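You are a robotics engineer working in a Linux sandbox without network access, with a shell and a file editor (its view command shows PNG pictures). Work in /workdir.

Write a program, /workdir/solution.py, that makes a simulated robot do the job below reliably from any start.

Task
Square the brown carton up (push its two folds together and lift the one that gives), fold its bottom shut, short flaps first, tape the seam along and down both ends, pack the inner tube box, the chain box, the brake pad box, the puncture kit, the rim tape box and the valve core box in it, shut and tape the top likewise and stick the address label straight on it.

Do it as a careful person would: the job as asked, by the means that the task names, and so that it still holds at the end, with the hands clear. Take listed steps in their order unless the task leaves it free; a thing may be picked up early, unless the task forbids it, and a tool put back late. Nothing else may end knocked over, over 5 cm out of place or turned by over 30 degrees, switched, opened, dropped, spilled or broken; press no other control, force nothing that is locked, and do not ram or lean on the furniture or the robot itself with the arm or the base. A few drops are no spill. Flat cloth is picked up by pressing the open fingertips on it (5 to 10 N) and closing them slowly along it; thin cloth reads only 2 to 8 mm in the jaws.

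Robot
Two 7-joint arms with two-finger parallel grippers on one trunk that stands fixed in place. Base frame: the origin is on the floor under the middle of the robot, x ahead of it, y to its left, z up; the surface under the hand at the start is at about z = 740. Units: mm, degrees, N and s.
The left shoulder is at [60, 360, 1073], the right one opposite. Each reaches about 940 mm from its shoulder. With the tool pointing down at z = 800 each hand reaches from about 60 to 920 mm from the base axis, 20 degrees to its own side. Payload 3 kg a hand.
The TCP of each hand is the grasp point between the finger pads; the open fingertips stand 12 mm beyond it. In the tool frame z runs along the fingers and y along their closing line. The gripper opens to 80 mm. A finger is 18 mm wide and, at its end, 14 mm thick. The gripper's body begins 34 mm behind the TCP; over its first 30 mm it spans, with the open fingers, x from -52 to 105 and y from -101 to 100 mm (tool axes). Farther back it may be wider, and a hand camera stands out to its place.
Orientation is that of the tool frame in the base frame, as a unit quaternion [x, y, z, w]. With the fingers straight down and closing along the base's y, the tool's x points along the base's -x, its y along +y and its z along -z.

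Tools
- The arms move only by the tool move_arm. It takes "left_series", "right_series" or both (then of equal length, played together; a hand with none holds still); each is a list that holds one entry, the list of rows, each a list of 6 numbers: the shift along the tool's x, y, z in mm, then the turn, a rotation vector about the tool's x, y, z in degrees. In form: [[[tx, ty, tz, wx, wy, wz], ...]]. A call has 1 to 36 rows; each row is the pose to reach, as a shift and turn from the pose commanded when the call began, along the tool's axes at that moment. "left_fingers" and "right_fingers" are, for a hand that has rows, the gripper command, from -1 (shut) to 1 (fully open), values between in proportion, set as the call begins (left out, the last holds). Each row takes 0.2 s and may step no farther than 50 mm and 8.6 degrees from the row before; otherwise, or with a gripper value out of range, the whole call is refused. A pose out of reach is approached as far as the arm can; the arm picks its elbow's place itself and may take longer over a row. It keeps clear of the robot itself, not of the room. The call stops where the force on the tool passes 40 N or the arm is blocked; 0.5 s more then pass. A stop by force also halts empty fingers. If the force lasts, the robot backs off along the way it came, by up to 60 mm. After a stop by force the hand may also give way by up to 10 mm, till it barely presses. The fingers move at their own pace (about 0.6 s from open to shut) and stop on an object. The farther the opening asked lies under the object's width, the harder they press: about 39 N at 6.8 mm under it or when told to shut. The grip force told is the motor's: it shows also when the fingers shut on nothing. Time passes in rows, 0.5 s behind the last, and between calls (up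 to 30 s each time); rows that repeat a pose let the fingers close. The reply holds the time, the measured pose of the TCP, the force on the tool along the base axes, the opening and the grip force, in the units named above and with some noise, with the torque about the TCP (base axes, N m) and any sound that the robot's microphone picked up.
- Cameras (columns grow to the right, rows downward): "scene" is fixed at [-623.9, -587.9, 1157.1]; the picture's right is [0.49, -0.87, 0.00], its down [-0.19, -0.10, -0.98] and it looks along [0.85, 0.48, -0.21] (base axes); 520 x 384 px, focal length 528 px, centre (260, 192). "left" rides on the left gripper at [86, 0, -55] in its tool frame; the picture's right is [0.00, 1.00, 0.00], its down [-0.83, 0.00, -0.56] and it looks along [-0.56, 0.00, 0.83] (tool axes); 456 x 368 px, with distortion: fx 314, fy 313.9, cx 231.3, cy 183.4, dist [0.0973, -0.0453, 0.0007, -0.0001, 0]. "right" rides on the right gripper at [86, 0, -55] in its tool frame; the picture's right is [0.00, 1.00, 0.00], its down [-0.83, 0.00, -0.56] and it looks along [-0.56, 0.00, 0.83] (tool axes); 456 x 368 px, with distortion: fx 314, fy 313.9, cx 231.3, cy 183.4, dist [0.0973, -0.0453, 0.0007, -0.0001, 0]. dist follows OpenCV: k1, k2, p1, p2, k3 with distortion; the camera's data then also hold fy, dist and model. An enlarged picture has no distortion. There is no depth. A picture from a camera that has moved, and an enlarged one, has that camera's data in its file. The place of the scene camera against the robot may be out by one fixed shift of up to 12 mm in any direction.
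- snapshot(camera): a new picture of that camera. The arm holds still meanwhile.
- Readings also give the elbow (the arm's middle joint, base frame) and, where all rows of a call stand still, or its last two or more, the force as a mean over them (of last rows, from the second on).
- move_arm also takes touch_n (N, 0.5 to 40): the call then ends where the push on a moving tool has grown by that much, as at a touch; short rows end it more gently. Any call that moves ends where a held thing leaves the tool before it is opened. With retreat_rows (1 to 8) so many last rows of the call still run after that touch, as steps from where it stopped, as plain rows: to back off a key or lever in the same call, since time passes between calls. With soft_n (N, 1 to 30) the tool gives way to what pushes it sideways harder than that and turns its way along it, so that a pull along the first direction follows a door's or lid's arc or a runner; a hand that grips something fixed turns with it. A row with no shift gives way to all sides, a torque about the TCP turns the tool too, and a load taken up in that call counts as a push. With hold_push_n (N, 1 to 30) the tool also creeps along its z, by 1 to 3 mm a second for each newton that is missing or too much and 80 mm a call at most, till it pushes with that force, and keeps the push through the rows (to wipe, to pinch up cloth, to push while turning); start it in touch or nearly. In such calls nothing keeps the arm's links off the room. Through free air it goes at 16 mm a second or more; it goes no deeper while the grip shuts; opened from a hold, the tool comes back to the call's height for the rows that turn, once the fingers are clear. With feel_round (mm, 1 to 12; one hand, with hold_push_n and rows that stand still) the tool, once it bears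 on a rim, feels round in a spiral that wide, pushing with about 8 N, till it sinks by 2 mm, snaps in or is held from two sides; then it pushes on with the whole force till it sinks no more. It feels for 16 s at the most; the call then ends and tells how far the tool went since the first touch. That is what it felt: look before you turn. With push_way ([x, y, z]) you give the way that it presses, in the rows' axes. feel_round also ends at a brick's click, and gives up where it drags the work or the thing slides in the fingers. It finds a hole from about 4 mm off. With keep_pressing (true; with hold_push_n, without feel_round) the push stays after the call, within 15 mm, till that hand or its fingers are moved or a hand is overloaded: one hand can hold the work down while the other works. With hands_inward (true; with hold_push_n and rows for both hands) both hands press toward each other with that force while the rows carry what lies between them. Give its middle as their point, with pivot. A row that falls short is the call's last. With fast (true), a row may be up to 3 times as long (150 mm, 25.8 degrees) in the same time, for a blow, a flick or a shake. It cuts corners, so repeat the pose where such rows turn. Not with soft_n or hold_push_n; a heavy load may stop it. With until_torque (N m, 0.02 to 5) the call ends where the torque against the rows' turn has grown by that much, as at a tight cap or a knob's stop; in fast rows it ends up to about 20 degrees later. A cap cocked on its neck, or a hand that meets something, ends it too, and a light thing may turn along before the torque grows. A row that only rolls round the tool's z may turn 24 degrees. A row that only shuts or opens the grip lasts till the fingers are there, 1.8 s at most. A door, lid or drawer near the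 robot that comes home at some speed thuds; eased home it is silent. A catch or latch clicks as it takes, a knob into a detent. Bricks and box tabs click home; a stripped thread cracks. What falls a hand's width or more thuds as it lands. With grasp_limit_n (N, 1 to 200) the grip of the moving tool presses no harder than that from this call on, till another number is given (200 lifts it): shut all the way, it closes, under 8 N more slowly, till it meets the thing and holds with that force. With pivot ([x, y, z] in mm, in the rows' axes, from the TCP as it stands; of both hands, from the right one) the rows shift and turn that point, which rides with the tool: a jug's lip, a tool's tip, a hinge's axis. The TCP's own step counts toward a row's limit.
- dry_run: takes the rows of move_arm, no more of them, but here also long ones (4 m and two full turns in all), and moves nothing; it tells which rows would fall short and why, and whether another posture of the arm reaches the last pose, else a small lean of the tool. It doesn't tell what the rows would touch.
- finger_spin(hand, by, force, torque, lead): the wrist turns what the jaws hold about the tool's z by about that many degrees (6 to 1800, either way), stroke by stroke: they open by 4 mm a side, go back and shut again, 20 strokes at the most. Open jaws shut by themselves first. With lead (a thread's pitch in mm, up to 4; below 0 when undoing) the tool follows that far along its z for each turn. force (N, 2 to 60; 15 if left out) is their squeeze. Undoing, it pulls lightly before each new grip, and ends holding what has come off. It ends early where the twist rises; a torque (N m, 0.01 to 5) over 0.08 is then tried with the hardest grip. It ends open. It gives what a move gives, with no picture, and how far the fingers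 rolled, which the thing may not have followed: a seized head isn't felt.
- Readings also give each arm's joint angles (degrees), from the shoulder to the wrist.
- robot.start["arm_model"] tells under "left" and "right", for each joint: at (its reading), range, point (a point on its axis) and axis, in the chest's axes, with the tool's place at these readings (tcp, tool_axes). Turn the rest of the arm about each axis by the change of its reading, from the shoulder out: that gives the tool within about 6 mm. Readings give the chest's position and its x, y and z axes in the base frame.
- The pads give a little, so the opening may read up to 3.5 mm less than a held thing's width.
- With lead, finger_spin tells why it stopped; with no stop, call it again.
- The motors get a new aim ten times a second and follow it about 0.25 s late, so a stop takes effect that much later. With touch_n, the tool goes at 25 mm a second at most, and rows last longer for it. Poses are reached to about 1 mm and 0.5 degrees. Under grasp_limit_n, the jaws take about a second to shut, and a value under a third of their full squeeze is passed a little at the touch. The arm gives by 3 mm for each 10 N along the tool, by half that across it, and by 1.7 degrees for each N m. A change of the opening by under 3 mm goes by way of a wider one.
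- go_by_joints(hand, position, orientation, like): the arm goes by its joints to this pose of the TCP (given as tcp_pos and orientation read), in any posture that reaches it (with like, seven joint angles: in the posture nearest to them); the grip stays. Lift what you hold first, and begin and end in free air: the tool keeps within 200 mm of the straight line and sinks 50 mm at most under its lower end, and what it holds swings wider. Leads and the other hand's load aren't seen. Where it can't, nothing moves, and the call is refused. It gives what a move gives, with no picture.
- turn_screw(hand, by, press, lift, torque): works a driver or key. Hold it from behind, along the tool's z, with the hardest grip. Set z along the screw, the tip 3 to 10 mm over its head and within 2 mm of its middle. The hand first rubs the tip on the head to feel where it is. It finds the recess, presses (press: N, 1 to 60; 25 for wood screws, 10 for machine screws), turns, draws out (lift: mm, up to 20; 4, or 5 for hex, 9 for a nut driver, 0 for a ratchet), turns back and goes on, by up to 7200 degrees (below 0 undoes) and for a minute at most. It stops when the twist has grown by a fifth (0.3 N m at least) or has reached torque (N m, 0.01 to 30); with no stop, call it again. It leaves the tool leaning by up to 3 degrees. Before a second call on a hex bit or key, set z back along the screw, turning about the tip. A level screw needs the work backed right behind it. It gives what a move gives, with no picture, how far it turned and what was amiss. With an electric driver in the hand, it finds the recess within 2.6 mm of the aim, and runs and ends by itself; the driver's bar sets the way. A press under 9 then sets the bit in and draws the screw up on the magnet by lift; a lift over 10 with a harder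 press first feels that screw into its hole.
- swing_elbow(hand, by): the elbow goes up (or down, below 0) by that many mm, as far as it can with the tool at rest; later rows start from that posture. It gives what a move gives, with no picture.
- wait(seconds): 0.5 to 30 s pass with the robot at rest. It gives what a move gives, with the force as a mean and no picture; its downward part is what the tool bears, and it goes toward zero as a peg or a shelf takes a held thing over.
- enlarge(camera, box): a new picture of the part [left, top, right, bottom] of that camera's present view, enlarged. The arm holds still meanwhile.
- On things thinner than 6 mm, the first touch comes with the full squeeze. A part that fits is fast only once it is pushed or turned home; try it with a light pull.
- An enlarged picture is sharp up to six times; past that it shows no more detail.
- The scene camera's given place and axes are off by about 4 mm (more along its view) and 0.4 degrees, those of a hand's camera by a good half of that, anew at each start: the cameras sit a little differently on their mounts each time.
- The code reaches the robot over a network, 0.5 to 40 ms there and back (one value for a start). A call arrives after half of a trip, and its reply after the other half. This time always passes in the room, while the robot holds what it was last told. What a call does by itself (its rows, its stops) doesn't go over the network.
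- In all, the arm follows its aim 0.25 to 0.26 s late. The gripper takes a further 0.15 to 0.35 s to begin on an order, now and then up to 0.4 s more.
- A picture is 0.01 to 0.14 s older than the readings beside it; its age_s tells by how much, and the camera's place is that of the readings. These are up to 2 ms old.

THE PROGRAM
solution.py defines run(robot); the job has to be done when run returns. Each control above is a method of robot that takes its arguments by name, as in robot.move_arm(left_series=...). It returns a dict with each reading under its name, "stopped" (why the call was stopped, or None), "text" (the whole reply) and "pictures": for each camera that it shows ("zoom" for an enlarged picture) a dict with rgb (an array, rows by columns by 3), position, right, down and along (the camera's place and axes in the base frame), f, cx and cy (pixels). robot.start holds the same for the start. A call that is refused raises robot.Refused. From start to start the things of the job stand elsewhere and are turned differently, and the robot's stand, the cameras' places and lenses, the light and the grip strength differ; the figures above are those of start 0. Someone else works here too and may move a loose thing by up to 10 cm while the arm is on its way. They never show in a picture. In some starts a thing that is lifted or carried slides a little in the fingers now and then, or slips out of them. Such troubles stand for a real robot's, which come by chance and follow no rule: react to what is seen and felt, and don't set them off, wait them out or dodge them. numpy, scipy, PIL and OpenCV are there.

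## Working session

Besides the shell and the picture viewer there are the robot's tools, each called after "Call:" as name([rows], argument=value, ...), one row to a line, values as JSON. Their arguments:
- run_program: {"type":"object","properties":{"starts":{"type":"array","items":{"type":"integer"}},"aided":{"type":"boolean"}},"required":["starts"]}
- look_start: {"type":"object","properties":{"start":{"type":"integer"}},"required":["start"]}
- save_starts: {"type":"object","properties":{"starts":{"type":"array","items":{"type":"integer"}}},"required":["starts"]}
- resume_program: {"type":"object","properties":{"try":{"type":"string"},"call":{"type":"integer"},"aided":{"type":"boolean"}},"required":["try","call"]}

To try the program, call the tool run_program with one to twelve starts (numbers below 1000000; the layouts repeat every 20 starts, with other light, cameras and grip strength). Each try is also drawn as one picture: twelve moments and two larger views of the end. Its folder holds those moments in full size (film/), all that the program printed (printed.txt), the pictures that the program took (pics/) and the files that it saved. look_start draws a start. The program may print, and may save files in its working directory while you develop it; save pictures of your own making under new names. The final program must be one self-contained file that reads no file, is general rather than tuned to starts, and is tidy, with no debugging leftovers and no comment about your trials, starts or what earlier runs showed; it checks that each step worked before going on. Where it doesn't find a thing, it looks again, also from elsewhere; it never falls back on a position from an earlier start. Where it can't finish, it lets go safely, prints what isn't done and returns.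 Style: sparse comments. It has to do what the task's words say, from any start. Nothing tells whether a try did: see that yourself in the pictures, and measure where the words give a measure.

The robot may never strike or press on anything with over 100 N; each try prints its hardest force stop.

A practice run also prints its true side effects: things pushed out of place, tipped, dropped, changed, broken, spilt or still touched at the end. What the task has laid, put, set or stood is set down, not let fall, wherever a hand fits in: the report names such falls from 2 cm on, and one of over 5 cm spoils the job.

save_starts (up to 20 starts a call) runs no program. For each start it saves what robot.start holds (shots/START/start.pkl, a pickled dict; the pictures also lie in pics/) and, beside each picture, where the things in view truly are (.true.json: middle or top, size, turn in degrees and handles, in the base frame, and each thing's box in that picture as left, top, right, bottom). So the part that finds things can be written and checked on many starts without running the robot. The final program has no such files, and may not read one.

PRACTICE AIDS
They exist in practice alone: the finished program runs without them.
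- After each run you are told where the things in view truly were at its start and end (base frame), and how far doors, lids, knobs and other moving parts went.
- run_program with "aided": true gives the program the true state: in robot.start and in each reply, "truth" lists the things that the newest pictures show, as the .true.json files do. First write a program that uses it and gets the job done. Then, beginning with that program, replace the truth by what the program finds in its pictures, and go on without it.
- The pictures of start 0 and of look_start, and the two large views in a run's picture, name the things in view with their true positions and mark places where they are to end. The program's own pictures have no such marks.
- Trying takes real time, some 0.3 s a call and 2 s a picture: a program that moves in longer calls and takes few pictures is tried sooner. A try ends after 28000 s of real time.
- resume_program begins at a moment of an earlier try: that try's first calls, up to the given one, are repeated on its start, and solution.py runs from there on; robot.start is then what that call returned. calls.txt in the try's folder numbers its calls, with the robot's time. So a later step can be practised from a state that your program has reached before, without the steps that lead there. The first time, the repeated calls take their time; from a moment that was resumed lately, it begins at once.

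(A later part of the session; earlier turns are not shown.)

```bash
cd /workdir; for s in 2 8 1 5; do echo "#### $s"; grep -v "^    [0-9]" runs/054_start$s/log.txt | cut -c1-260; grep "stopped\|SOUND" runs/054_start$s/log.txt | cut -c1-330; done
```

```text
#### 2
== 0 find the things (call 0, 0s)
  10 find_flat  [421.   99.2   0.1] err [-2.  -0.8] 0.1 0.8s
  10 find_gun  [ 595.8 -304.5   -0.2] err [ 4.  -1.9] -0.2 1.1s
  10 find_label  [ 426.2 -410.1    0.4] err [ 3.2 -0.1] 0.4 0.6s
  10 find_box puncture kit [635.4 165.9  77.3] err [-2.6 -1.1] 0.3 0.6s
  10 find_box rim tape box [668.5 352.1  76.2] err [-2.5 -0.9] -0.8 0.6s
  10 find_box brake pad box [598.   29.9  48.6] err [-2.  -1.1] -0.4 0.6s
  10 find_box inner tube box [417.3 411.1 118.1] err [-2.7 -0.9] 1.1 0.7s
  10 find_box valve core box [509.6 380.4  52.4] err [-2.4 -0.6] -0.6 0.5s
  10 find_box chain box [310.8 414.8  83.8] err [-3.2 -0.2] -0.2 0.6s
== 1 square the carton (call 10, 9s)
  13 find_flat  [423.7 102.9   0.5] err [0.7 2.9] 0.5 0.4s
  choose (0.6666666666666666, (-30, 0))
  choose (np.float64(2.0794750407246676), -25)
  choose (np.float64(2.0), -25)
  choose (np.float64(2.0), -25)
  choose (np.float64(2.0), -25)
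  choose (np.float64(2.0794750407246676), 90)
  26 find_tube  [424.6  13.4   0.3  -9.4] err [0.6 1.4] 0.3 C[424.0, 12.0, 742.0] y-90.0 t0 bbf=0 btf=0 bw=99 lw=81 rbf=-0 rtf=-0 rw=81 0.1s
== 2 stand it bottom up (call 26, 52s)
  choose (np.float64(2.0), -25)
  plan [452.   0.  96.] cost 0.3 1.3s
  37 find_carton  [455.4   4.5  96.2   0.4  -4.8  -7.8  -0.4   1.2] err [-2.0 2.3] 0.6 | C[377.0, -6.0, 866.0] y-84.0 t90 bbf=0 bw=90.3 fbf=0 lbf=0 lw=89.7 rbf=-0 rw=89.7 0.9s
== 3 fold the short bottom flaps (call 37, 75s)
  44 find_carton  [456.1   6.8  95.5   1.5  89.9  88.3  -0.8   1.8] err [-1.2 2.8] 2.0 | C[377.0, -2.0, 866.0] y-85.0 t90 bbf=0 bw=91.2 fbf=0 lbf=81.2 lw=88.8 rbf=82.3 rw=88.8 0.9s
== 4 move it within reach of the tape gun (call 44, 90s)
  plan [452. 120.  18.] cost 4.1 3.7s
  55 find_carton  [450.4 127.6  18.9   1.1  89.9  88.3   1.7  -0.4] err [0.7 -2.6] 1.0 | C[427.0, 198.0, 866.0] y-161.0 t90 bbf=0 bw=91.4 fbf=0 lbf=81 lw=88.6 rbf=82.2 rw=88.6 0.8s
== 5 fold the long bottom flaps (call 55, 111s)
FAILED Failed('stopped in row 7 (left hand): the force on the tool passed its limit at 51 N (the readings are from after the stop); the commanded pose is now the measured one') [('fold_longs', 1121), ('move', 308)]
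    left [430.1 193.7 970.5] aim [430.  193.1 970.2] [ 39. -22. -19. 162.  36.  25. -81.]
    right [478.9  52.2 971.5] aim [478.7  53.8 970.3] [ 154.  -26. -112.  125.    1.   35.  -71.]
: [200.0, -210.0]
right joints allow a turn about the tool's z of: [200.0, -180.0]
chest position: [0.3, -0.9, 1072.9]
chest axes: [[1.0, -0.0004, -0.0001], [0.0004, 1.0, 0.0008], [0.0001, -0.0008, 1.0]]
stops so far: 1, the hardest at 51 N
stopped in row 7 (left hand): the force on the tool passed its limit at 51 N (the readings are from after the stop); the commanded pose is now the measured one
end C[430.0, 195.0, 866.0] y-161.0 t90 bbf=19.9 btf=1.5 bw=90 fbf=20.4 ftf=-0.9 lbf=82.2 lw=90 rbf=82.4 rtf=-0 rw=90
    58 move 118s l [430 194 970] F[1.1 3.1 0.7] g60 q[39, -22, -19, 162, 36, 25, -81] r [479  52 972] F[ 0.2 -8.3  2.5] g60 q[154, -26, -112, 125, 1, 35, -71] stopped in row 7 (left hand): the force on the tool passed its limit at 51 N (the readings are from after the stop); the commanded pose is now the mea
FAILED Failed('stopped in row 7 (left hand): the force on the tool passed its limit at 51 N (the readings are from after the stop); the commanded pose is now the measured one') [('fold_longs', 1121), ('move', 308)]
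stopped in row 7 (left hand): the force on the tool passed its limit at 51 N (the readings are from after the stop); the commanded pose is now the measured one
#### 8
== 0 find the things (call 0, 0s)
  10 find_flat  [573.2 199.2  -0.2] err [ 0.2 -0.8] -0.2 0.9s
  10 find_gun  [ 741.6 -204.5   -0.1] err [-0.3 -2.2] -0.1 1.0s
  10 find_label  [ 571.4 -310.6   -0.1] err [-1.6 -0.6] -0.1 0.6s
  10 find_box puncture kit [757.  399.1   9.3] err [-0.  -2.9] 1.3 0.6s
  10 find_box rim tape box [759.5 303.9  69.6] err [ 0.5 -2.1] -0.4 0.6s
  10 find_box brake pad box [804.  483.9  16.6] err [ 0.  -2.1] -0.4 0.7s
  10 find_box inner tube box [611.1 463.5  96.7] err [ 0.1 -1.5] -0.3 0.6s
  10 find_box valve core box [706.2 511.1  96.1] err [ 1.2 -0.9] -1.9 0.4s
  10 find_box chain box [497.6 469.3   2.4] err [-0.4 -0.7] -0.6 0.6s
== 1 square the carton (call 10, 10s)
  13 find_flat  [571.  200.5   0.6] err [-2.   0.5] 0.6 0.3s
  choose (0.6666666666666666, (-30, 0))
  choose (np.float64(3.0929747173369586), -25)
  choose (np.float64(2.3614723740443155), -25)
  choose (np.float64(1.5911062289517948), -35)
  choose (np.float64(0.0), -35)
  choose (np.float64(2.0), 150)
  26 find_tube  [572.2  50.3   0.1 -10.6] err [  -0.8 -149.7] 0.1 C[573.0, 200.0, 742.0] y-90.0 t0 bbf=0 btf=0 bw=100.3 ltf=0 lw=79.7 rbf=-0 rtf=-0 rw=79.7 0.2s
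== 2 stand it bottom up (call 26, 54s)
  choose (np.float64(1.7210546703776342), -35)
  plan [598.  72.  96.] cost 0.5 1.8s
  38 find_carton  [596.4  70.1  99.9   3.6  -3.3  -9.1   0.2   0.7] err [7.1 -0.4] 5.5 | C[520.0, 64.0, 866.0] y-82.0 t90 bbf=0 bw=92.8 fbf=0.6 lbf=1.1 lw=87.2 rbf=-0 rw=87.2 0.7s
== 3 fold the short bottom flaps (call 38, 78s)
  45 find_carton  [596.5  69.5  97.9   1.4  89.6  88.8   0.1   0.4] err [2.9 -0.9] 2.3 | C[521.0, 62.0, 866.0] y-83.0 t90 bbf=0 bw=90.6 fbf=0.6 lbf=82.8 lw=89.4 rbf=84.1 rw=89.4 0.7s
== 4 move it within reach of the tape gun (call 45, 94s)
  plan [526.  72.  18.] cost 3.8 2.6s
  57 find_carton  [524.4  72.6  17.9  -0.9  89.6  88.7   1.1  -0.3] err [1.5 0.9] -2.0 | C[502.0, 147.0, 866.0] y-161.0 t90 bbf=0 bw=90.7 fbf=0.6 lbf=82.7 lw=89.3 rbf=83.9 rw=89.3 0.9s
== 5 fold the long bottom flaps (call 57, 114s)
  65 find_carton  [526.2  68.   17.8  -1.1  89.6  88.7  46.7  42.1] err [1.4 0.5] -1.4 | C[504.0, 142.0, 866.0] y-162.0 t90 bbf=41.5 bw=90.6 fbf=45.4 lbf=87 lw=89.4 rbf=86.6 rw=89.4 0.9s
DONE 65 128.5
end C[504.0, 142.0, 866.0] y-162.0 t90 bbf=41.5 btf=0.6 bw=90.6 fbf=45.4 lbf=87 lw=89.4 rbf=86.6 rw=89.4
#### 1
== 0 find the things (call 0, 0s)
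  10 find_flat  [502. -13.  16.] err [ 1. -3.] -0.0 0.8s
  10 find_gun  [ 688.4 -369.     2.2] err [0.7 0.7] 0.2 1.1s
  10 find_label  [ 468.9 -504.9   -8.8] err [-1.1 -0.9] 0.2 0.8s
  10 find_box puncture kit [512.6 274.5 113.1] err [ 1.6 -2.5] 0.1 0.6s
  10 find_box rim tape box [671.5 105.   83.6] err [ 2.5 -3. ] -0.4 0.6s
  10 find_box brake pad box [528.9 171.5  -4.8] err [ 0.9 -3.5] 0.2 0.6s
  10 find_box inner tube box [401.9 180.1   3.7] err [-0.1 -3.9] -1.3 0.7s
  10 find_box valve core box [738.6 631.4 166. ] err [-23.4 449.4] -77.0 0.5s
  10 find_box chain box [364.4 290.9 157.1] err [-0.6 -4.1] 0.1 0.6s
== 1 square the carton (call 10, 9s)
  13 find_flat  [498.7 -11.1  16.2] err [-2.3 -1.1] 0.2 0.3s
  choose (np.float64(62.05625442497393), (42, 60))
  choose (np.float64(9.274616635787925), -25)
  choose (np.float64(9.274616635787925), -25)
  choose (np.float64(6.203923069877452), -25)
  choose (np.float64(4.0), -15)
  choose (np.float64(6.0), 150)
  26 find_tube  [ 544.2 -155.3   16.5   -9.3] err [-2.8 -2.3] -0.5 C[547.0, -153.0, 742.0] y-73.0 t0 bbf=0 btf=0 bw=99.3 ltf=1.1 lw=80.7 rbf=-0 rw=80.7 0.2s
== 2 stand it bottom up (call 26, 51s)
  choose (np.float64(4.0), -15)
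  plan [572. -96.  96.] cost 0.8 1.8s
  38 find_carton  None C[499.0, -69.0, 866.0] y-77.0 t90 bbf=0 bw=118.2 fbf=0.6 lbf=1 lw=61.8 rbf=1.4 rw=61.8 0.8s
  41 find_carton  [572.8 -54.2 102.6   1.3   0.7 -75.   -1.8  13.3] err [1.6 -1.4] 0.9 | C[499.0, -69.0, 866.0] y-77.0 t90 bbf=0 bw=118.2 fbf=0.6 lbf=1 lw=61.8 rbf=1.4 rw=61.8 0.9s
== 3 fold the short bottom flaps (call 41, 79s)
  49 find_carton  [569.9 -54.1 101.4   2.1  91.7  89.4  -1.9  -1.5] err [4.1 -1.2] 2.5 | C[495.0, -65.0, 866.0] y-79.0 t90 bbf=-1.5 bw=92.5 fbf=-1.5 lbf=82.8 lw=87.5 rbf=84.4 rw=87.5 0.8s
== 4 move it within reach of the tape gun (call 49, 101s)
  plan [524. -48.  30.] cost 1.2 2.3s
  61 find_carton  [522.9 -48.6  31.3   1.8  90.8  89.4  -1.4  -4.1] err [3.6 0.2] 2.1 | C[486.0, 19.0, 866.0] y-149.0 t90 bbf=-1.5 bw=91.3 fbf=-1.4 lbf=82.7 lw=88.7 rbf=84.3 rw=88.7 0.9s
== 5 fold the long bottom flaps (call 61, 122s)
  69 find_carton  [526.3 -52.3  31.3   0.7  90.8  89.4  46.8  44.1] err [3.2 0.2] 1.0 | C[489.0, 15.0, 866.0] y-149.0 t90 bbf=44.9 bw=90.7 fbf=46.5 lbf=87.2 lw=89.3 rbf=87.1 rw=89.3 0.9s
DONE 69 136.0
end C[489.0, 15.0, 866.0] y-149.0 t90 bbf=44.9 bw=90.7 fbf=46.5 ftf=0.3 lbf=87.2 lw=89.3 rbf=87.1 rw=89.3
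#### 5
== 0 find the things (call 0, 0s)
  10 find_flat  [617.9  44.1 -94.7]  0.8s
  10 find_gun  [ 630.3 -292.4    1.4] err [-0.8  2.1] 0.4 1.0s
  10 find_label  [ 433.2 -402.1  -12.2] err [-0.8  2.9] -0.2 0.6s
  10 find_box puncture kit [530.7 289.8 100.1] err [-2.3 -1.2] -0.9 0.6s
  10 find_box rim tape box [611.1 364.7  23.5] err [-1.9 -1.3] 0.5 0.6s
  10 find_box brake pad box [331.9 413.4  91.2] err [-2.1 -2.6] 0.2 0.6s
  10 find_box inner tube box [408.6 301.6   0.2] err [-3.4 -2.4] 0.2 0.7s
  10 find_box valve core box [747.7 273.3  67.2] err [-2.3 -1.7] 0.2 0.4s
  10 find_box chain box [426.  428.9 153.1] err [-3.  -1.1] 0.1 0.6s
== 1 square the carton (call 10, 10s)
  13 find_flat  [617.7  47.4 -94.6] err [-1.3  1.4] 0.4 0.3s
  choose (np.float64(24.799530120325084), (42, 0))
  choose (np.float64(232.64823704337596), -45)
  choose (np.float64(410.3796223305027), -35)
  choose (np.float64(110.17516032897394), -35)
  choose (np.float64(0.0), -35)
  choose (np.float64(2.0), 150)
  28 find_tube  [461.7  54.2 -93.8  -6.5] err [-6.3  1.2] 0.2 C[468.0, 53.0, 742.0] y176.0 t0 bbf=0 btf=0 bw=97.2 lbf=0 ltf=0.3 lw=82.8 rbf=-0 rtf=-0 0.2s
== 2 stand it bottom up (call 28, 59s)
  choose (np.float64(0.0), -35)
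  plan [452.  48.  96.] cost 0.1 1.8s
  40 find_carton  [448.1  47.1  96.3   0.6  -9.7  -4.8  -0.1  -0.3] err [0.9 -3.3] 0.9 | C[375.0, 40.0, 866.0] y-84.0 t90 bbf=0 bw=91.1 fbf=0.1 lbf=0 lw=88.9 rbf=-0 rw=88.9 0.9s
== 3 fold the short bottom flaps (call 40, 84s)
  47 find_carton  [448.9  47.6  96.2  -0.1  87.7  87.6   0.1   0.4] err [0.4 -2.5] 0.1 | C[375.0, 40.0, 866.0] y-84.0 t90 bbf=0 bw=90.7 fbf=0.1 lbf=81.4 lw=89.3 rbf=82.1 rw=89.3 0.8s
== 4 move it within reach of the tape gun (call 47, 100s)
  plan [476.  48.  30.] cost 1.0 3.4s
  58 find_carton  [474.4  47.2  30.1  -0.   86.6  86.8   0.1  -0.3] err [2.4 -2.0] 0.1 | C[439.0, 113.0, 866.0] y-150.0 t90 bbf=0 bw=89.6 fbf=0.1 lbf=81.2 lw=90.4 rbf=81.9 rw=90.4 0.5s
== 5 fold the long bottom flaps (call 58, 120s)
FAILED Failed('stopped in row 8 (left hand): the force on the tool passed its limit at 62 N (the readings are from after the stop); the commanded pose is now the measured one') [('fold_longs', 1121), ('move', 308)]
    left [440.7 109.8 969.6] aim [441.5 108.6 968.1] [ 14. -13.  23. 155.  54.  19. -72.]
    right [516.7 -19.5 972.5] aim [516.2 -18.3 970.9] [ 149.  -24. -115.  122.    8.   46.  -93.]
: [140.0, -200.0]
right joints allow a turn about the tool's z of: [220.0, -160.0]
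chest position: [0.7, -0.5, 1073.0]
chest axes: [[1.0, -0.0001, -0.0006], [0.0001, 1.0, 0.0005], [0.0006, -0.0005, 1.0]]
stops so far: 1, the hardest at 62 N
stopped in row 8 (left hand): the force on the tool passed its limit at 62 N (the readings are from after the stop); the commanded pose is now the measured one
end C[442.0, 113.0, 866.0] y-150.0 t90 bbf=19.4 btf=1.9 bw=90 fbf=20.2 ftf=-0.8 lbf=81.7 rbf=82.1 rtf=-0 rw=90
    61 move 126s l [441 110 970] F[-3.8  5.2  4.1] g60 q[14, -13, 23, 155, 54, 19, -72] r [517 -20 972] F[ 1.8 -5.3  4.8] g60 q[149, -24, -115, 122, 8, 46, -93] stopped in row 8 (left hand): the force on the tool passed its limit at 62 N (the readings are from after the stop); the commanded pose is now the mea
FAILED Failed('stopped in row 8 (left hand): the force on the tool passed its limit at 62 N (the readings are from after the stop); the commanded pose is now the measured one') [('fold_longs', 1121), ('move', 308)]
stopped in row 8 (left hand): the force on the tool passed its limit at 62 N (the readings are from after the stop); the commanded pose is now the measured one
```

```bash
cd /workdir; ls; wc -l src/*.py; cat src/a_geom.py
```

```text
dev
pics
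runs
shots
solution.py
src
start0
tmp
  127 src/a_geom.py
  224 src/b_arm.py
  223 src/c_vision.py
  158 src/d_things.py
  127 src/e_poses.py
  472 src/f_job.py
    6 src/z_run.py
 1337 total
"""Squares, packs, tapes and labels a carton with two arms, guided by the hand cameras."""
import functools
import itertools

import cv2
import numpy as np
from scipy.spatial.transform import Rotation

TABLE = 740.0
HANDS = ('left', 'right')
X, Y, Z = np.eye(3)


class Failed(Exception):
    """A step did not work; the text says what went wrong."""


# ---------------------------------------------------------------- geometry
# A pose is a pair (position, rotation matrix); angles are in degrees.

def vec(*v):
    return np.array(v, float)


def unit(v):
    return v / np.linalg.norm(v)


def sin(a):
    return np.sin(np.radians(a))


def cos(a):
    return np.cos(np.radians(a))


def wrap(a, period=360):
    return (a + period / 2) % period - period / 2


def heading(a):
    return vec(cos(a), sin(a), 0)


def bearing(v):
    return np.degrees(np.arctan2(v[1], v[0]))


def skew(a):
    return np.array([[0, -a[2], a[1]], [a[2], 0, -a[0]], [-a[1], a[0], 0]])


def rot(axis, a):
    k = skew(axis)
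    return np.eye(3) + sin(a) * k + (1 - cos(a)) * k @ k


def angle(R):
    return np.degrees(np.arccos(np.clip((np.trace(R) - 1) / 2, -1, 1)))


def frame(z, x):
    z = unit(z)
    x = unit(x - z * (x @ z))
    return np.column_stack([x, skew(z) @ x, z])


def lean(out, a):
    """Tool pointing down with its camera toward `out` and its wrist leaning that way by `a`."""
    return frame(-Z * cos(a) - out * sin(a), out * cos(a) - Z * sin(a))


def spot(x, y, yaw, z=TABLE):
    return vec(x, y, z), rot(Z, yaw)


def mul(a, b):
    return a[0] + a[1] @ b[0], a[1] @ b[1]


def inv(a):
    return -a[1].T @ a[0], a[1].T


def apply(pose, points):
    return pose[0] + np.asarray(points, float) @ pose[1].T


def shift(pose, d):
    return pose[0] + d, pose[1]


def up(pose, d):
    return shift(pose, d * Z)


def at_height(pose, z):
    return up(pose, z - pose[0][2])


def between(a, b, k):
    turn = Rotation.from_matrix(a[1].T @ b[1]).as_rotvec()
    return a[0] + (b[0] - a[0]) * k, a[1] @ Rotation.from_rotvec(k * turn).as_matrix()


def touch(p, R, at=(0, 0, 12)):
    """The pose that puts the tool's point `at` on p."""
    return p - R @ vec(*at), R


def rest(R, y0, y1, p, n):
    """The pose in which the fingertips between tool y0 and y1 lie on the plane (p, n), over p."""
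    tips = np.array([(x, y, 12) for x in (-9, 9) for y in (y0, y1)]) @ R.T
    mid = tips.mean(0)
    return p - mid + n * (mid @ n - (tips @ n).min()), R


def block(xs, ys, zs):
    return np.array(list(itertools.product(xs, ys, zs)), float)


def disc(x, y, r, zs):
    return np.array([(x + r * cos(a), y + r * sin(a), z) for a in range(0, 360, 15) for z in zs])


DOWN = lean(-X, 0)
```

```bash
cd /workdir; cat src/b_arm.py
```

```text
# ---------------------------------------------------------------- arms and room

def solid(pose, xs, ys, zs, radius=0):
    """A box in the frame `pose`, widened in x and y by `radius` with round corners."""
    low, high = np.array([xs, ys, zs], float).T
    return mul(pose, ((low + high) / 2, np.eye(3))), (high - low) / 2, radius


def clearance(points, solids):
    """The least distance from the points to the solids, negative inside, 60 at most."""
    least = 60.0
    for (centre, R), half, radius in solids:
        q = np.abs((points - centre) @ R) - half
        q = q[(q < least + radius).all(1)]
        if len(q):
            flat = np.hypot(*np.maximum(q[:, :2], 0).T) + np.minimum(q[:, :2].max(1), 0) - radius
            d = np.hypot(np.maximum(flat, 0), np.maximum(q[:, 2], 0)) + np.minimum(np.maximum(flat, q[:, 2]), 0)
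            least = min(least, d.min())
    return least


def crowding(points, solids, want=15):
    return max(0.0, want - clearance(points, solids)) ** 2 * 45 / want ** 2


def wire(corners, step=11):
    """Points along all lines between the corners."""
    lines = [np.linspace(a, b, int(np.linalg.norm(a - b) / step) + 2) for a, b in itertools.combinations(corners, 2)]
    points = np.vstack(lines)
    return points[np.unique(np.round(points / step), axis=0, return_index=True)[1]]


HAND_PARTS = (np.vstack([block((-22, 22), (-101, 101), (-34,)), block((-30, 30), (-101, 101), (-64, -98))]),
              block((-52, -30), (-22, 22), (-38, -78)),
              np.vstack([block((x,), (-15, 15), (z,)) for x, z in ((89, -51), (105, -64), (70, -58), (90, -85), (30, -73))]),
              disc(0, 0, 50, (-105, -150, -200))[::2])
HAND_POINTS = np.vstack([*HAND_PARTS, *(wire(part, 14) for part in HAND_PARTS[:3])])


def hand_points(pose, gap):
    fingers = [(x, s * (gap / 2 + y), z) for s in (1, -1) for x in (-9, 0, 9)
               for y, z in ((0, 12), (14, 12), (15, 0), (19, -11), (24, -22))]
    return apply(pose, np.vstack([HAND_POINTS, fingers]))


def choose(options, troubles):
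    """Of (cost, option) pairs, the total and option with the least cost plus the sum of troubles(option)."""
    best = np.inf, None
    for cost, option in sorted(options, key=lambda pair: pair[0]):
        if cost >= best[0]:
            break
        for more in troubles(option):
            cost += more
            if cost >= best[0]:
                break
        else:
            best = cost, option
    return best


class Arm:
    """The kinematics of one arm, for many poses at once."""

    def __init__(self, start, hand):
        model, chest = start['arm_model'][hand], vec(*start['chest position'])
        self.at = vec(*model['at'])
        self.low, self.high = np.array(model['range'], float).T
        self.points = np.array(model['point']) + chest
        self.axes = np.array([unit(vec(*a)) for a in model['axis']])
        tool = np.array(model['tool_axes'], float)
        self.tool = vec(*model['tcp']) + chest, frame(tool[2], tool[0])
        self.shoulder, self.sense = self.points[0], np.sign(self.axes[0][2])

    def forward(self, q):
        R, t, points, axes = np.tile(np.eye(3), (len(q), 1, 1)), np.zeros((len(q), 3)), [], []
        for point, axis, a in zip(self.points, self.axes, (q - self.at).T):
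            points.append(R @ point + t)
            axes.append(R @ axis)
            R = R @ rot(axis, a[:, None, None])
            t = points[-1] - R @ point
        return R @ self.tool[0] + t, R @ self.tool[1], np.stack(points, 1), np.stack(axes, 1)

    def split(self, pose):
        """The pose as the arm's bearing, a tilt from the vertical and a twist within the last joint's range."""
        z = pose[1][:, 2]
        towards = bearing(pose[0] - 207 * z - self.shoulder)
        tilt = vec(z[1], -z[0], 0) / np.sinc(np.arccos(np.clip(-z[2], -1, 1)) / np.pi)
        twist = bearing(Rotation.from_rotvec(-tilt).apply(-pose[1][:, 0]))
        middle = towards + 45 * self.sense
        return towards, tilt, middle + wrap(twist - middle)

    def descend(self, poses, seeds):
        """Joint angles for the poses near the seeds, and the strain: zero with room to spare, more near a limit."""
        q = np.clip(np.array(seeds, float), self.low + 1, self.high - 1)
        goal, turn = np.array([p for p, _ in poses]), np.array([R for _, R in poses])
        for k in range(26):
            p, R, points, axes = self.forward(q)
            error = np.hstack([(goal - p) / 300, Rotation.from_matrix(turn @ R.transpose(0, 2, 1)).as_rotvec()])
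            J = np.concatenate([np.cross(axes, p[:, None] - points) / 300, axes], 2).transpose(0, 2, 1)
            back = J.transpose(0, 2, 1) @ np.linalg.inv(J @ J.transpose(0, 2, 1) + 1e-3 * np.eye(6))
            u = (2 * q - self.low - self.high) / (self.high - self.low)
            ease = (-0.2 * u ** 5 * (k < 20))[..., None]
            step = (back @ (error[..., None] - J @ ease) + ease)[..., 0]
            step *= 0.35 / np.maximum(np.abs(step).max(1, keepdims=True), 0.35)
            q = np.clip(q + np.degrees(step), self.low + 1, self.high - 1)
        spare = np.column_stack([q - self.low, self.high - q, (q[:, 3] - 35) / 2, (q[:, 5] + 10) / 2]).min(1)
        return q, np.maximum(10 - spare, 0) ** 2 / 3 + 8 * np.maximum(300 * np.linalg.norm(error, axis=1) - 1, 0)

    def solve(self, poses):
        """Joint angles and strain for each pose, with the elbow up where that will do and else swung outward."""
        seeds = np.array([(self.sense * b, 0, 0, 120, 0, 60, self.sense * (b - t)) for b, _, t in map(self.split, poses)])
        q, strain = self.descend(poses, seeds)
        hard = np.flatnonzero(strain > 3)
        if len(hard):
            swing = vec(0, -55, 0, 35, 0, -20, 0) + self.sense * vec(90, 0, -100, 0, -60, 0, 10)
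            other, more = self.descend([poses[i] for i in hard], seeds[hard] + swing)
            better = more + 3 < strain[hard]
            q[hard[better]], strain[hard[better]] = other[better], more[better] + 3
        return q, strain

    def strain(self, poses):
        return self.solve(poses)[1]


class Robot:
    """Moves the hands along poses in the base frame and takes pictures."""

    def __init__(self, robot):
        self.robot, self.reply = robot, robot.start
        self.arm = {h: Arm(robot.start, h) for h in HANDS}
        self.aim = {h: self.pose(h) for h in HANDS}
        self.mount = {h: np.zeros(6) for h in HANDS}
        self.above = TABLE + 130

    def pose(self, hand):
        return vec(*self.reply[hand + '_tcp_pos']), Rotation.from_quat(self.reply[hand + '_orientation']).as_matrix()

    def force(self, hand):
        return vec(*self.reply[hand + '_ft_force'])

    def gap(self, hand):
        return self.reply[hand + '_finger_gap']

    def settle(self, hand):
        """Takes the hand's aim from where it stands, allowing for how the arm gives under load."""
        (p, R), force = self.pose(hand), self.force(hand)
        self.aim[hand] = p - R @ (R.T @ force * (0.15, 0.15, 0.3)) * (np.linalg.norm(force) > 2), R

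    def move(self, left=None, right=None, gaps=None, step=40, turn=7.5, hold=0, **options):
        """Moves the hands together through a pose or a list of poses; False if a touch ended the move.

        gaps: the opening of both moving hands, or a dict by hand."""
        ways = {h: w if isinstance(w, list) else [w] for h, w in zip(HANDS, (left, right)) if w is not None}
        if not isinstance(gaps, dict):
            gaps = {} if gaps is None else dict.fromkeys(ways, gaps)
        ways = {h: [self.aim[h]] + ways.get(h, [self.aim[h]]) for h in {**ways, **gaps}}
        rows = {h: [] for h in ways}
        for i in range(max(map(len, ways.values())) - 1):
            legs = {h: (w[min(i, len(w) - 1)], w[min(i + 1, len(w) - 1)]) for h, w in ways.items()}
            n = int(max(max(np.linalg.norm(b[0] - a[0]) / step, angle(a[1].T @ b[1]) / turn)
                        for a, b in legs.values()) - 1e-3) + 1
            for h, (a, b) in legs.items():
                rows[h] += [between(a, b, (k + 1) / n) for k in range(n)]
        rows = {h: r + r[-1:] * hold for h, r in rows.items()}
        while any(rows.values()):
            n = min([k for h, r in rows.items() for k, (_, R) in enumerate(r) if angle(self.aim[h][1].T @ R) > 170] + [36])
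            call = {h + '_fingers': float(np.clip(gap / 40 - 1, -1, 1)) for h, gap in gaps.items()}
            for h, r in rows.items():
                local = [mul(inv(self.aim[h]), pose) for pose in r[:n]]
                call[h + '_series'] = [[np.r_[p, Rotation.from_matrix(R).as_rotvec(degrees=True)].tolist() for p, R in local]]
                self.aim[h], rows[h] = r[:n][-1], r[n:]
            self.reply = self.robot.move_arm(**call, **options)
            short = [h for h in rows if np.linalg.norm(self.pose(h)[0] - self.aim[h][0]) > 14
                     or angle(self.pose(h)[1].T @ self.aim[h][1]) > 6]
            if self.reply['stopped'] or short:
                for h in HANDS if self.reply['stopped'] else short:
                    self.settle(h)
                if self.reply['stopped'] and 'touch_n' in options:
                    return False
                raise Failed(self.reply['stopped'] or f'the {short[0]} hand fell short of a pose')
        return True

    def go(self, hand, pose, seed=None):
        """Goes to a pose by the joints, into the posture that the arm's model picks."""
        q = (self.arm[hand].descend([pose], [seed]) if seed else self.arm[hand].solve([pose]))[0][0]
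        try:
            self.reply = self.robot.go_by_joints(hand=hand, position=pose[0].tolist(), like=q.tolist(),
                                                 orientation=Rotation.from_matrix(pose[1]).as_quat().tolist())
        except self.robot.Refused as refusal:
            raise Failed(str(refusal))
        self.settle(hand)
        if self.reply['stopped']:
            raise Failed(self.reply['stopped'])

    def travel(self, left=None, right=None, gaps=None):
        """Moves the hands through free air: up, across with every part over the level `above`, and down."""
        ways = {}
        for hand, goal in zip(HANDS, (left, right)):
            if goal is not None:
                self.settle(hand)
                ends = [np.r_[pose[0], tilt, twist] for pose in (self.aim[hand], goal)
                        for _, tilt, twist in [self.arm[hand].split(pose)]]
                poses = [(v[:3], Rotation.from_rotvec(v[3:6]).as_matrix() @ rot(Z, v[6]) @ DOWN)
                         for v in np.linspace(*ends, 4)]
                ways[hand] = [up(pose, max(0, self.above - hand_points(pose, 80)[:, 2].min())) for pose in poses]
        try:
            self.move(**ways, gaps=gaps, step=48, turn=8.4)
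        except Failed:
            if self.reply['stopped']:
                raise
            for hand, way in ways.items():
                self.go(hand, up(way[-1], 50))
        goals = {hand: goal for hand, goal in zip(HANDS, (left, right)) if goal is not None}
        if any(np.linalg.norm(goal[0] - self.aim[hand][0]) > 0.5 for hand, goal in goals.items()):
            self.move(**goals)

    def look(self, hand):
        picture = self.robot.snapshot(camera=hand)['pictures'][hand]
        other = HANDS[hand == 'left']
        tool, gap = self.pose(other), self.gap(other)
        hidden = [apply(tool, part * 1.1) for part in (*HAND_PARTS, block((-12, 12), (-gap / 2 - 20, gap / 2 + 20), (-34, 14)))]
        return View(picture, self.pose(hand), self.gap(hand), self.mount[hand], hidden)
```

```bash
cd /workdir; cat src/e_poses.py
```

```text
# ---------------------------------------------------------------- hand poses in the carton's frame
# side is 1 for the left hand and -1 for the right one; press is how far the aim lies inside the card.

TUBE_STANDING = vec(0, 78.5, 126.5), rot(Z, -90) @ rot(Y, 90)
TUBE_GRIP, END_GRIP = 104, 100
GUN_GRIP = vec(-184, 33, 2), DOWN
GUN_PICK = GUN_GRIP[0], rot(X, -8) @ DOWN
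LABEL_GRIP_SEED = -34, 8, 2, 161, 80, 56, -31
PACKING = {  # place of the box's underside, roll and pitch there, pitch and offset of the grasp
    'puncture kit': ((-52, -32, 8), 18, 8, -4, 24),
    'rim tape box': ((-56, 36, 8), 22, 16, 18, -12),
    'valve core box': ((49, 39, 8), 20, 16, 18, -12),
    'brake pad box': ((50, -31, 8), 18, 8, 2, 25),
    'inner tube box': ((0, 0, 4), 0, 8, 8, 0),
    'chain box': ((0, 0, 46), 0, 4, 4, 0),
}


def on_fold(side, x, twist, opening, tip, hinge, press, dz=0):
    """On a fold of the flat carton, opened by `opening`, its lower long wall tipped by `tip` about y = hinge."""
    if side > 0:
        p = vec(x, hinge + 220 * cos(tip) + 3.5 * sin(min(opening, 90)) - press, 2.5 + 220 * sin(tip) + dz)
        return touch(p, lean(Y, np.clip(opening - tip - 48, 0, 70)), (-9, 0, 12))
    p = vec(x, hinge - 150 * cos(opening - tip) + press, 4.4 + 150 * sin(opening - tip) + dz)
    twist *= np.interp(opening, (25, 60), (1, 0))
    return touch(p, rot(X, 9 + tip) @ rot(Z, twist) @ DOWN, (-9 * np.clip(twist / 5, -1, 1), -40, 12))


def squaring(slide):
    """The arguments of on_fold while the carton is opened, pressed past square and let down; its hinge slides."""
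    opening = [(a, np.interp(a, (35, 60, 80, 100, 130, 160), (0, 17, 28, 35, 42, 40)),
                -110 - slide * np.interp(a, (0, 40, 100, 130), (0, 0.23, 0.73, 0.91)),
                np.interp(a, (8, 20, 60, 90), (7, 3.5, 2, 1))) for a in (4, 6, 8, 11, 14, 17, *range(20, 131, 5), 134)]
    return opening, [(a, tip, -110 - slide * (1.18 - a / 500), 1)
                     for a, tip in ((140, 34), (130, 28), (120, 21), (110, 14), (101, 8))]


def on_tube(side, press, roll):
    return touch(vec(0, side * (113.5 - press), TUBE_GRIP), rot(Y, roll) @ lean(side * Y, 48), (-9, 0, 12))


def on_end(side, press, height, tilt):
    edge = -9 if tilt < 90 else 9
    return touch(vec(side * (113.5 - press), 0, height - edge), lean(side * X, tilt), (edge, 0, 12))


def on_short(side, rim, a, off=0, away=0):
    """One finger on the outer face of a short flap that is folded inward by a."""
    hinge, out, along, face = flap_frame('short', side, rim, a)
    R = frame(-Z * cos(15) - out * sin(15), Y)
    if a < 0:
        return touch(hinge + 72 * along + (1 + off) * face + away * out, R, (0, -side * 58, -10))
    p = hinge + np.interp(a, (0, 30, 110, 150), (50, 42, 42, 33)) * along + (1 + off) * face + away * out
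    return rest(R, -side * 40, -side * 54, p, face)


def on_long(side, rim, a, off=0, away=0):
    """Both fingers on the outer face of a long flap that is folded inward by a."""
    hinge, out, along, face = flap_frame('long', side, rim, a)
    if a < -28:
        return touch(hinge + 76 * along + (3.5 + off) * face + away * out, lean(out, 28), (-9, 0, -18))
    return rest(lean(out, 28), -30, 30, hinge + 45 * along + (3.5 + off) * face + away * out, face)


def in_flap(side, kind, a, off=0):
    """Both fingers on the inner face of a top flap that is bent outward by a."""
    hinge, out, along, face = flap_frame(kind, side, RIM_UPRIGHT, -a)
    return rest(lean(out, 15), -27, 27, hinge + (HINGE[kind][3] - 20) * along - off * face, -face)


def on_shorts(dz):
    return rest(lean(Y, 8), -40, 40, vec(0, 48, RIM_UPRIGHT - 0.5 + dz), Z)


def on_seam(rim, dz):
    return touch(vec(-60, 0, rim + 3.5 + dz), lean(X, 0))


def beside_seam(rim, dz):
    return rest(lean(Y, 45), -30, 30, vec(20, 58, rim + 3.5 + dz), Z)


def taping(rim, x, z, tilt):
    """The hand that holds the gun's roller at x along the seam and z over the rim, its handle tilted ahead."""
    ahead, behind = X * sin(tilt) - Z * cos(tilt), X * cos(tilt) + Z * sin(tilt)
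    return mul((vec(x, 0, rim + z), np.column_stack([ahead, behind, np.cross(ahead, behind)])), GUN_GRIP)


def on_label(p, curl=52):
    """The fingers at the label's free end, coming from its right side, the end bent up by `curl`."""
    closing, along = vec(sin(curl), 0, cos(curl)), vec(-cos(curl), 0, sin(curl))
    return touch(vec(*p), frame(Y - along, Y + along))


def box_grasp(name, size):
    pitch, offset = PACKING[name][3:]
    return touch(vec(0, offset, size[2] / 2 - 12), lean(Y, -pitch))


def box_release(name, size):
    """The hand that sets a box down in the carton, tilted so that the hand's body stays over the opening."""
    (x, y, z), roll, pitch = PACKING[name][:3]
    grasp = box_grasp(name, size)
    R = rot(Y, -roll * np.sign(x)) @ lean(Y, -pitch) @ grasp[1].T
    return mul((vec(x, y, z + np.abs(R[2]) @ (size[1], size[0], size[2]) / 2), R), grasp)


def flipping(start, end, k):
    """The carton's pose and the hands' tilt when the share k of the turn from bottom up to upright is done."""
    level = between(start, end, k)
    R = level[1] @ rot(X, 180 * k)
    return (level[0] + 190 * Z - R[:, 2] * END_GRIP, R), np.interp(k, (0, 0.35, 0.7, 1), (54, 90, 90, 116))


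def both(pose, *cases):
    """The poses of the left and of the right hand for each case."""
    return [[pose(side, *case) for case in cases] for side in (1, -1)]


def joined(*works):
    return [sum(poses, []) for poses in zip(*works)]


def carried(hands, *cartons):
    return [[mul(carton, pose) for carton in cartons for pose in poses] for poses in hands]
```

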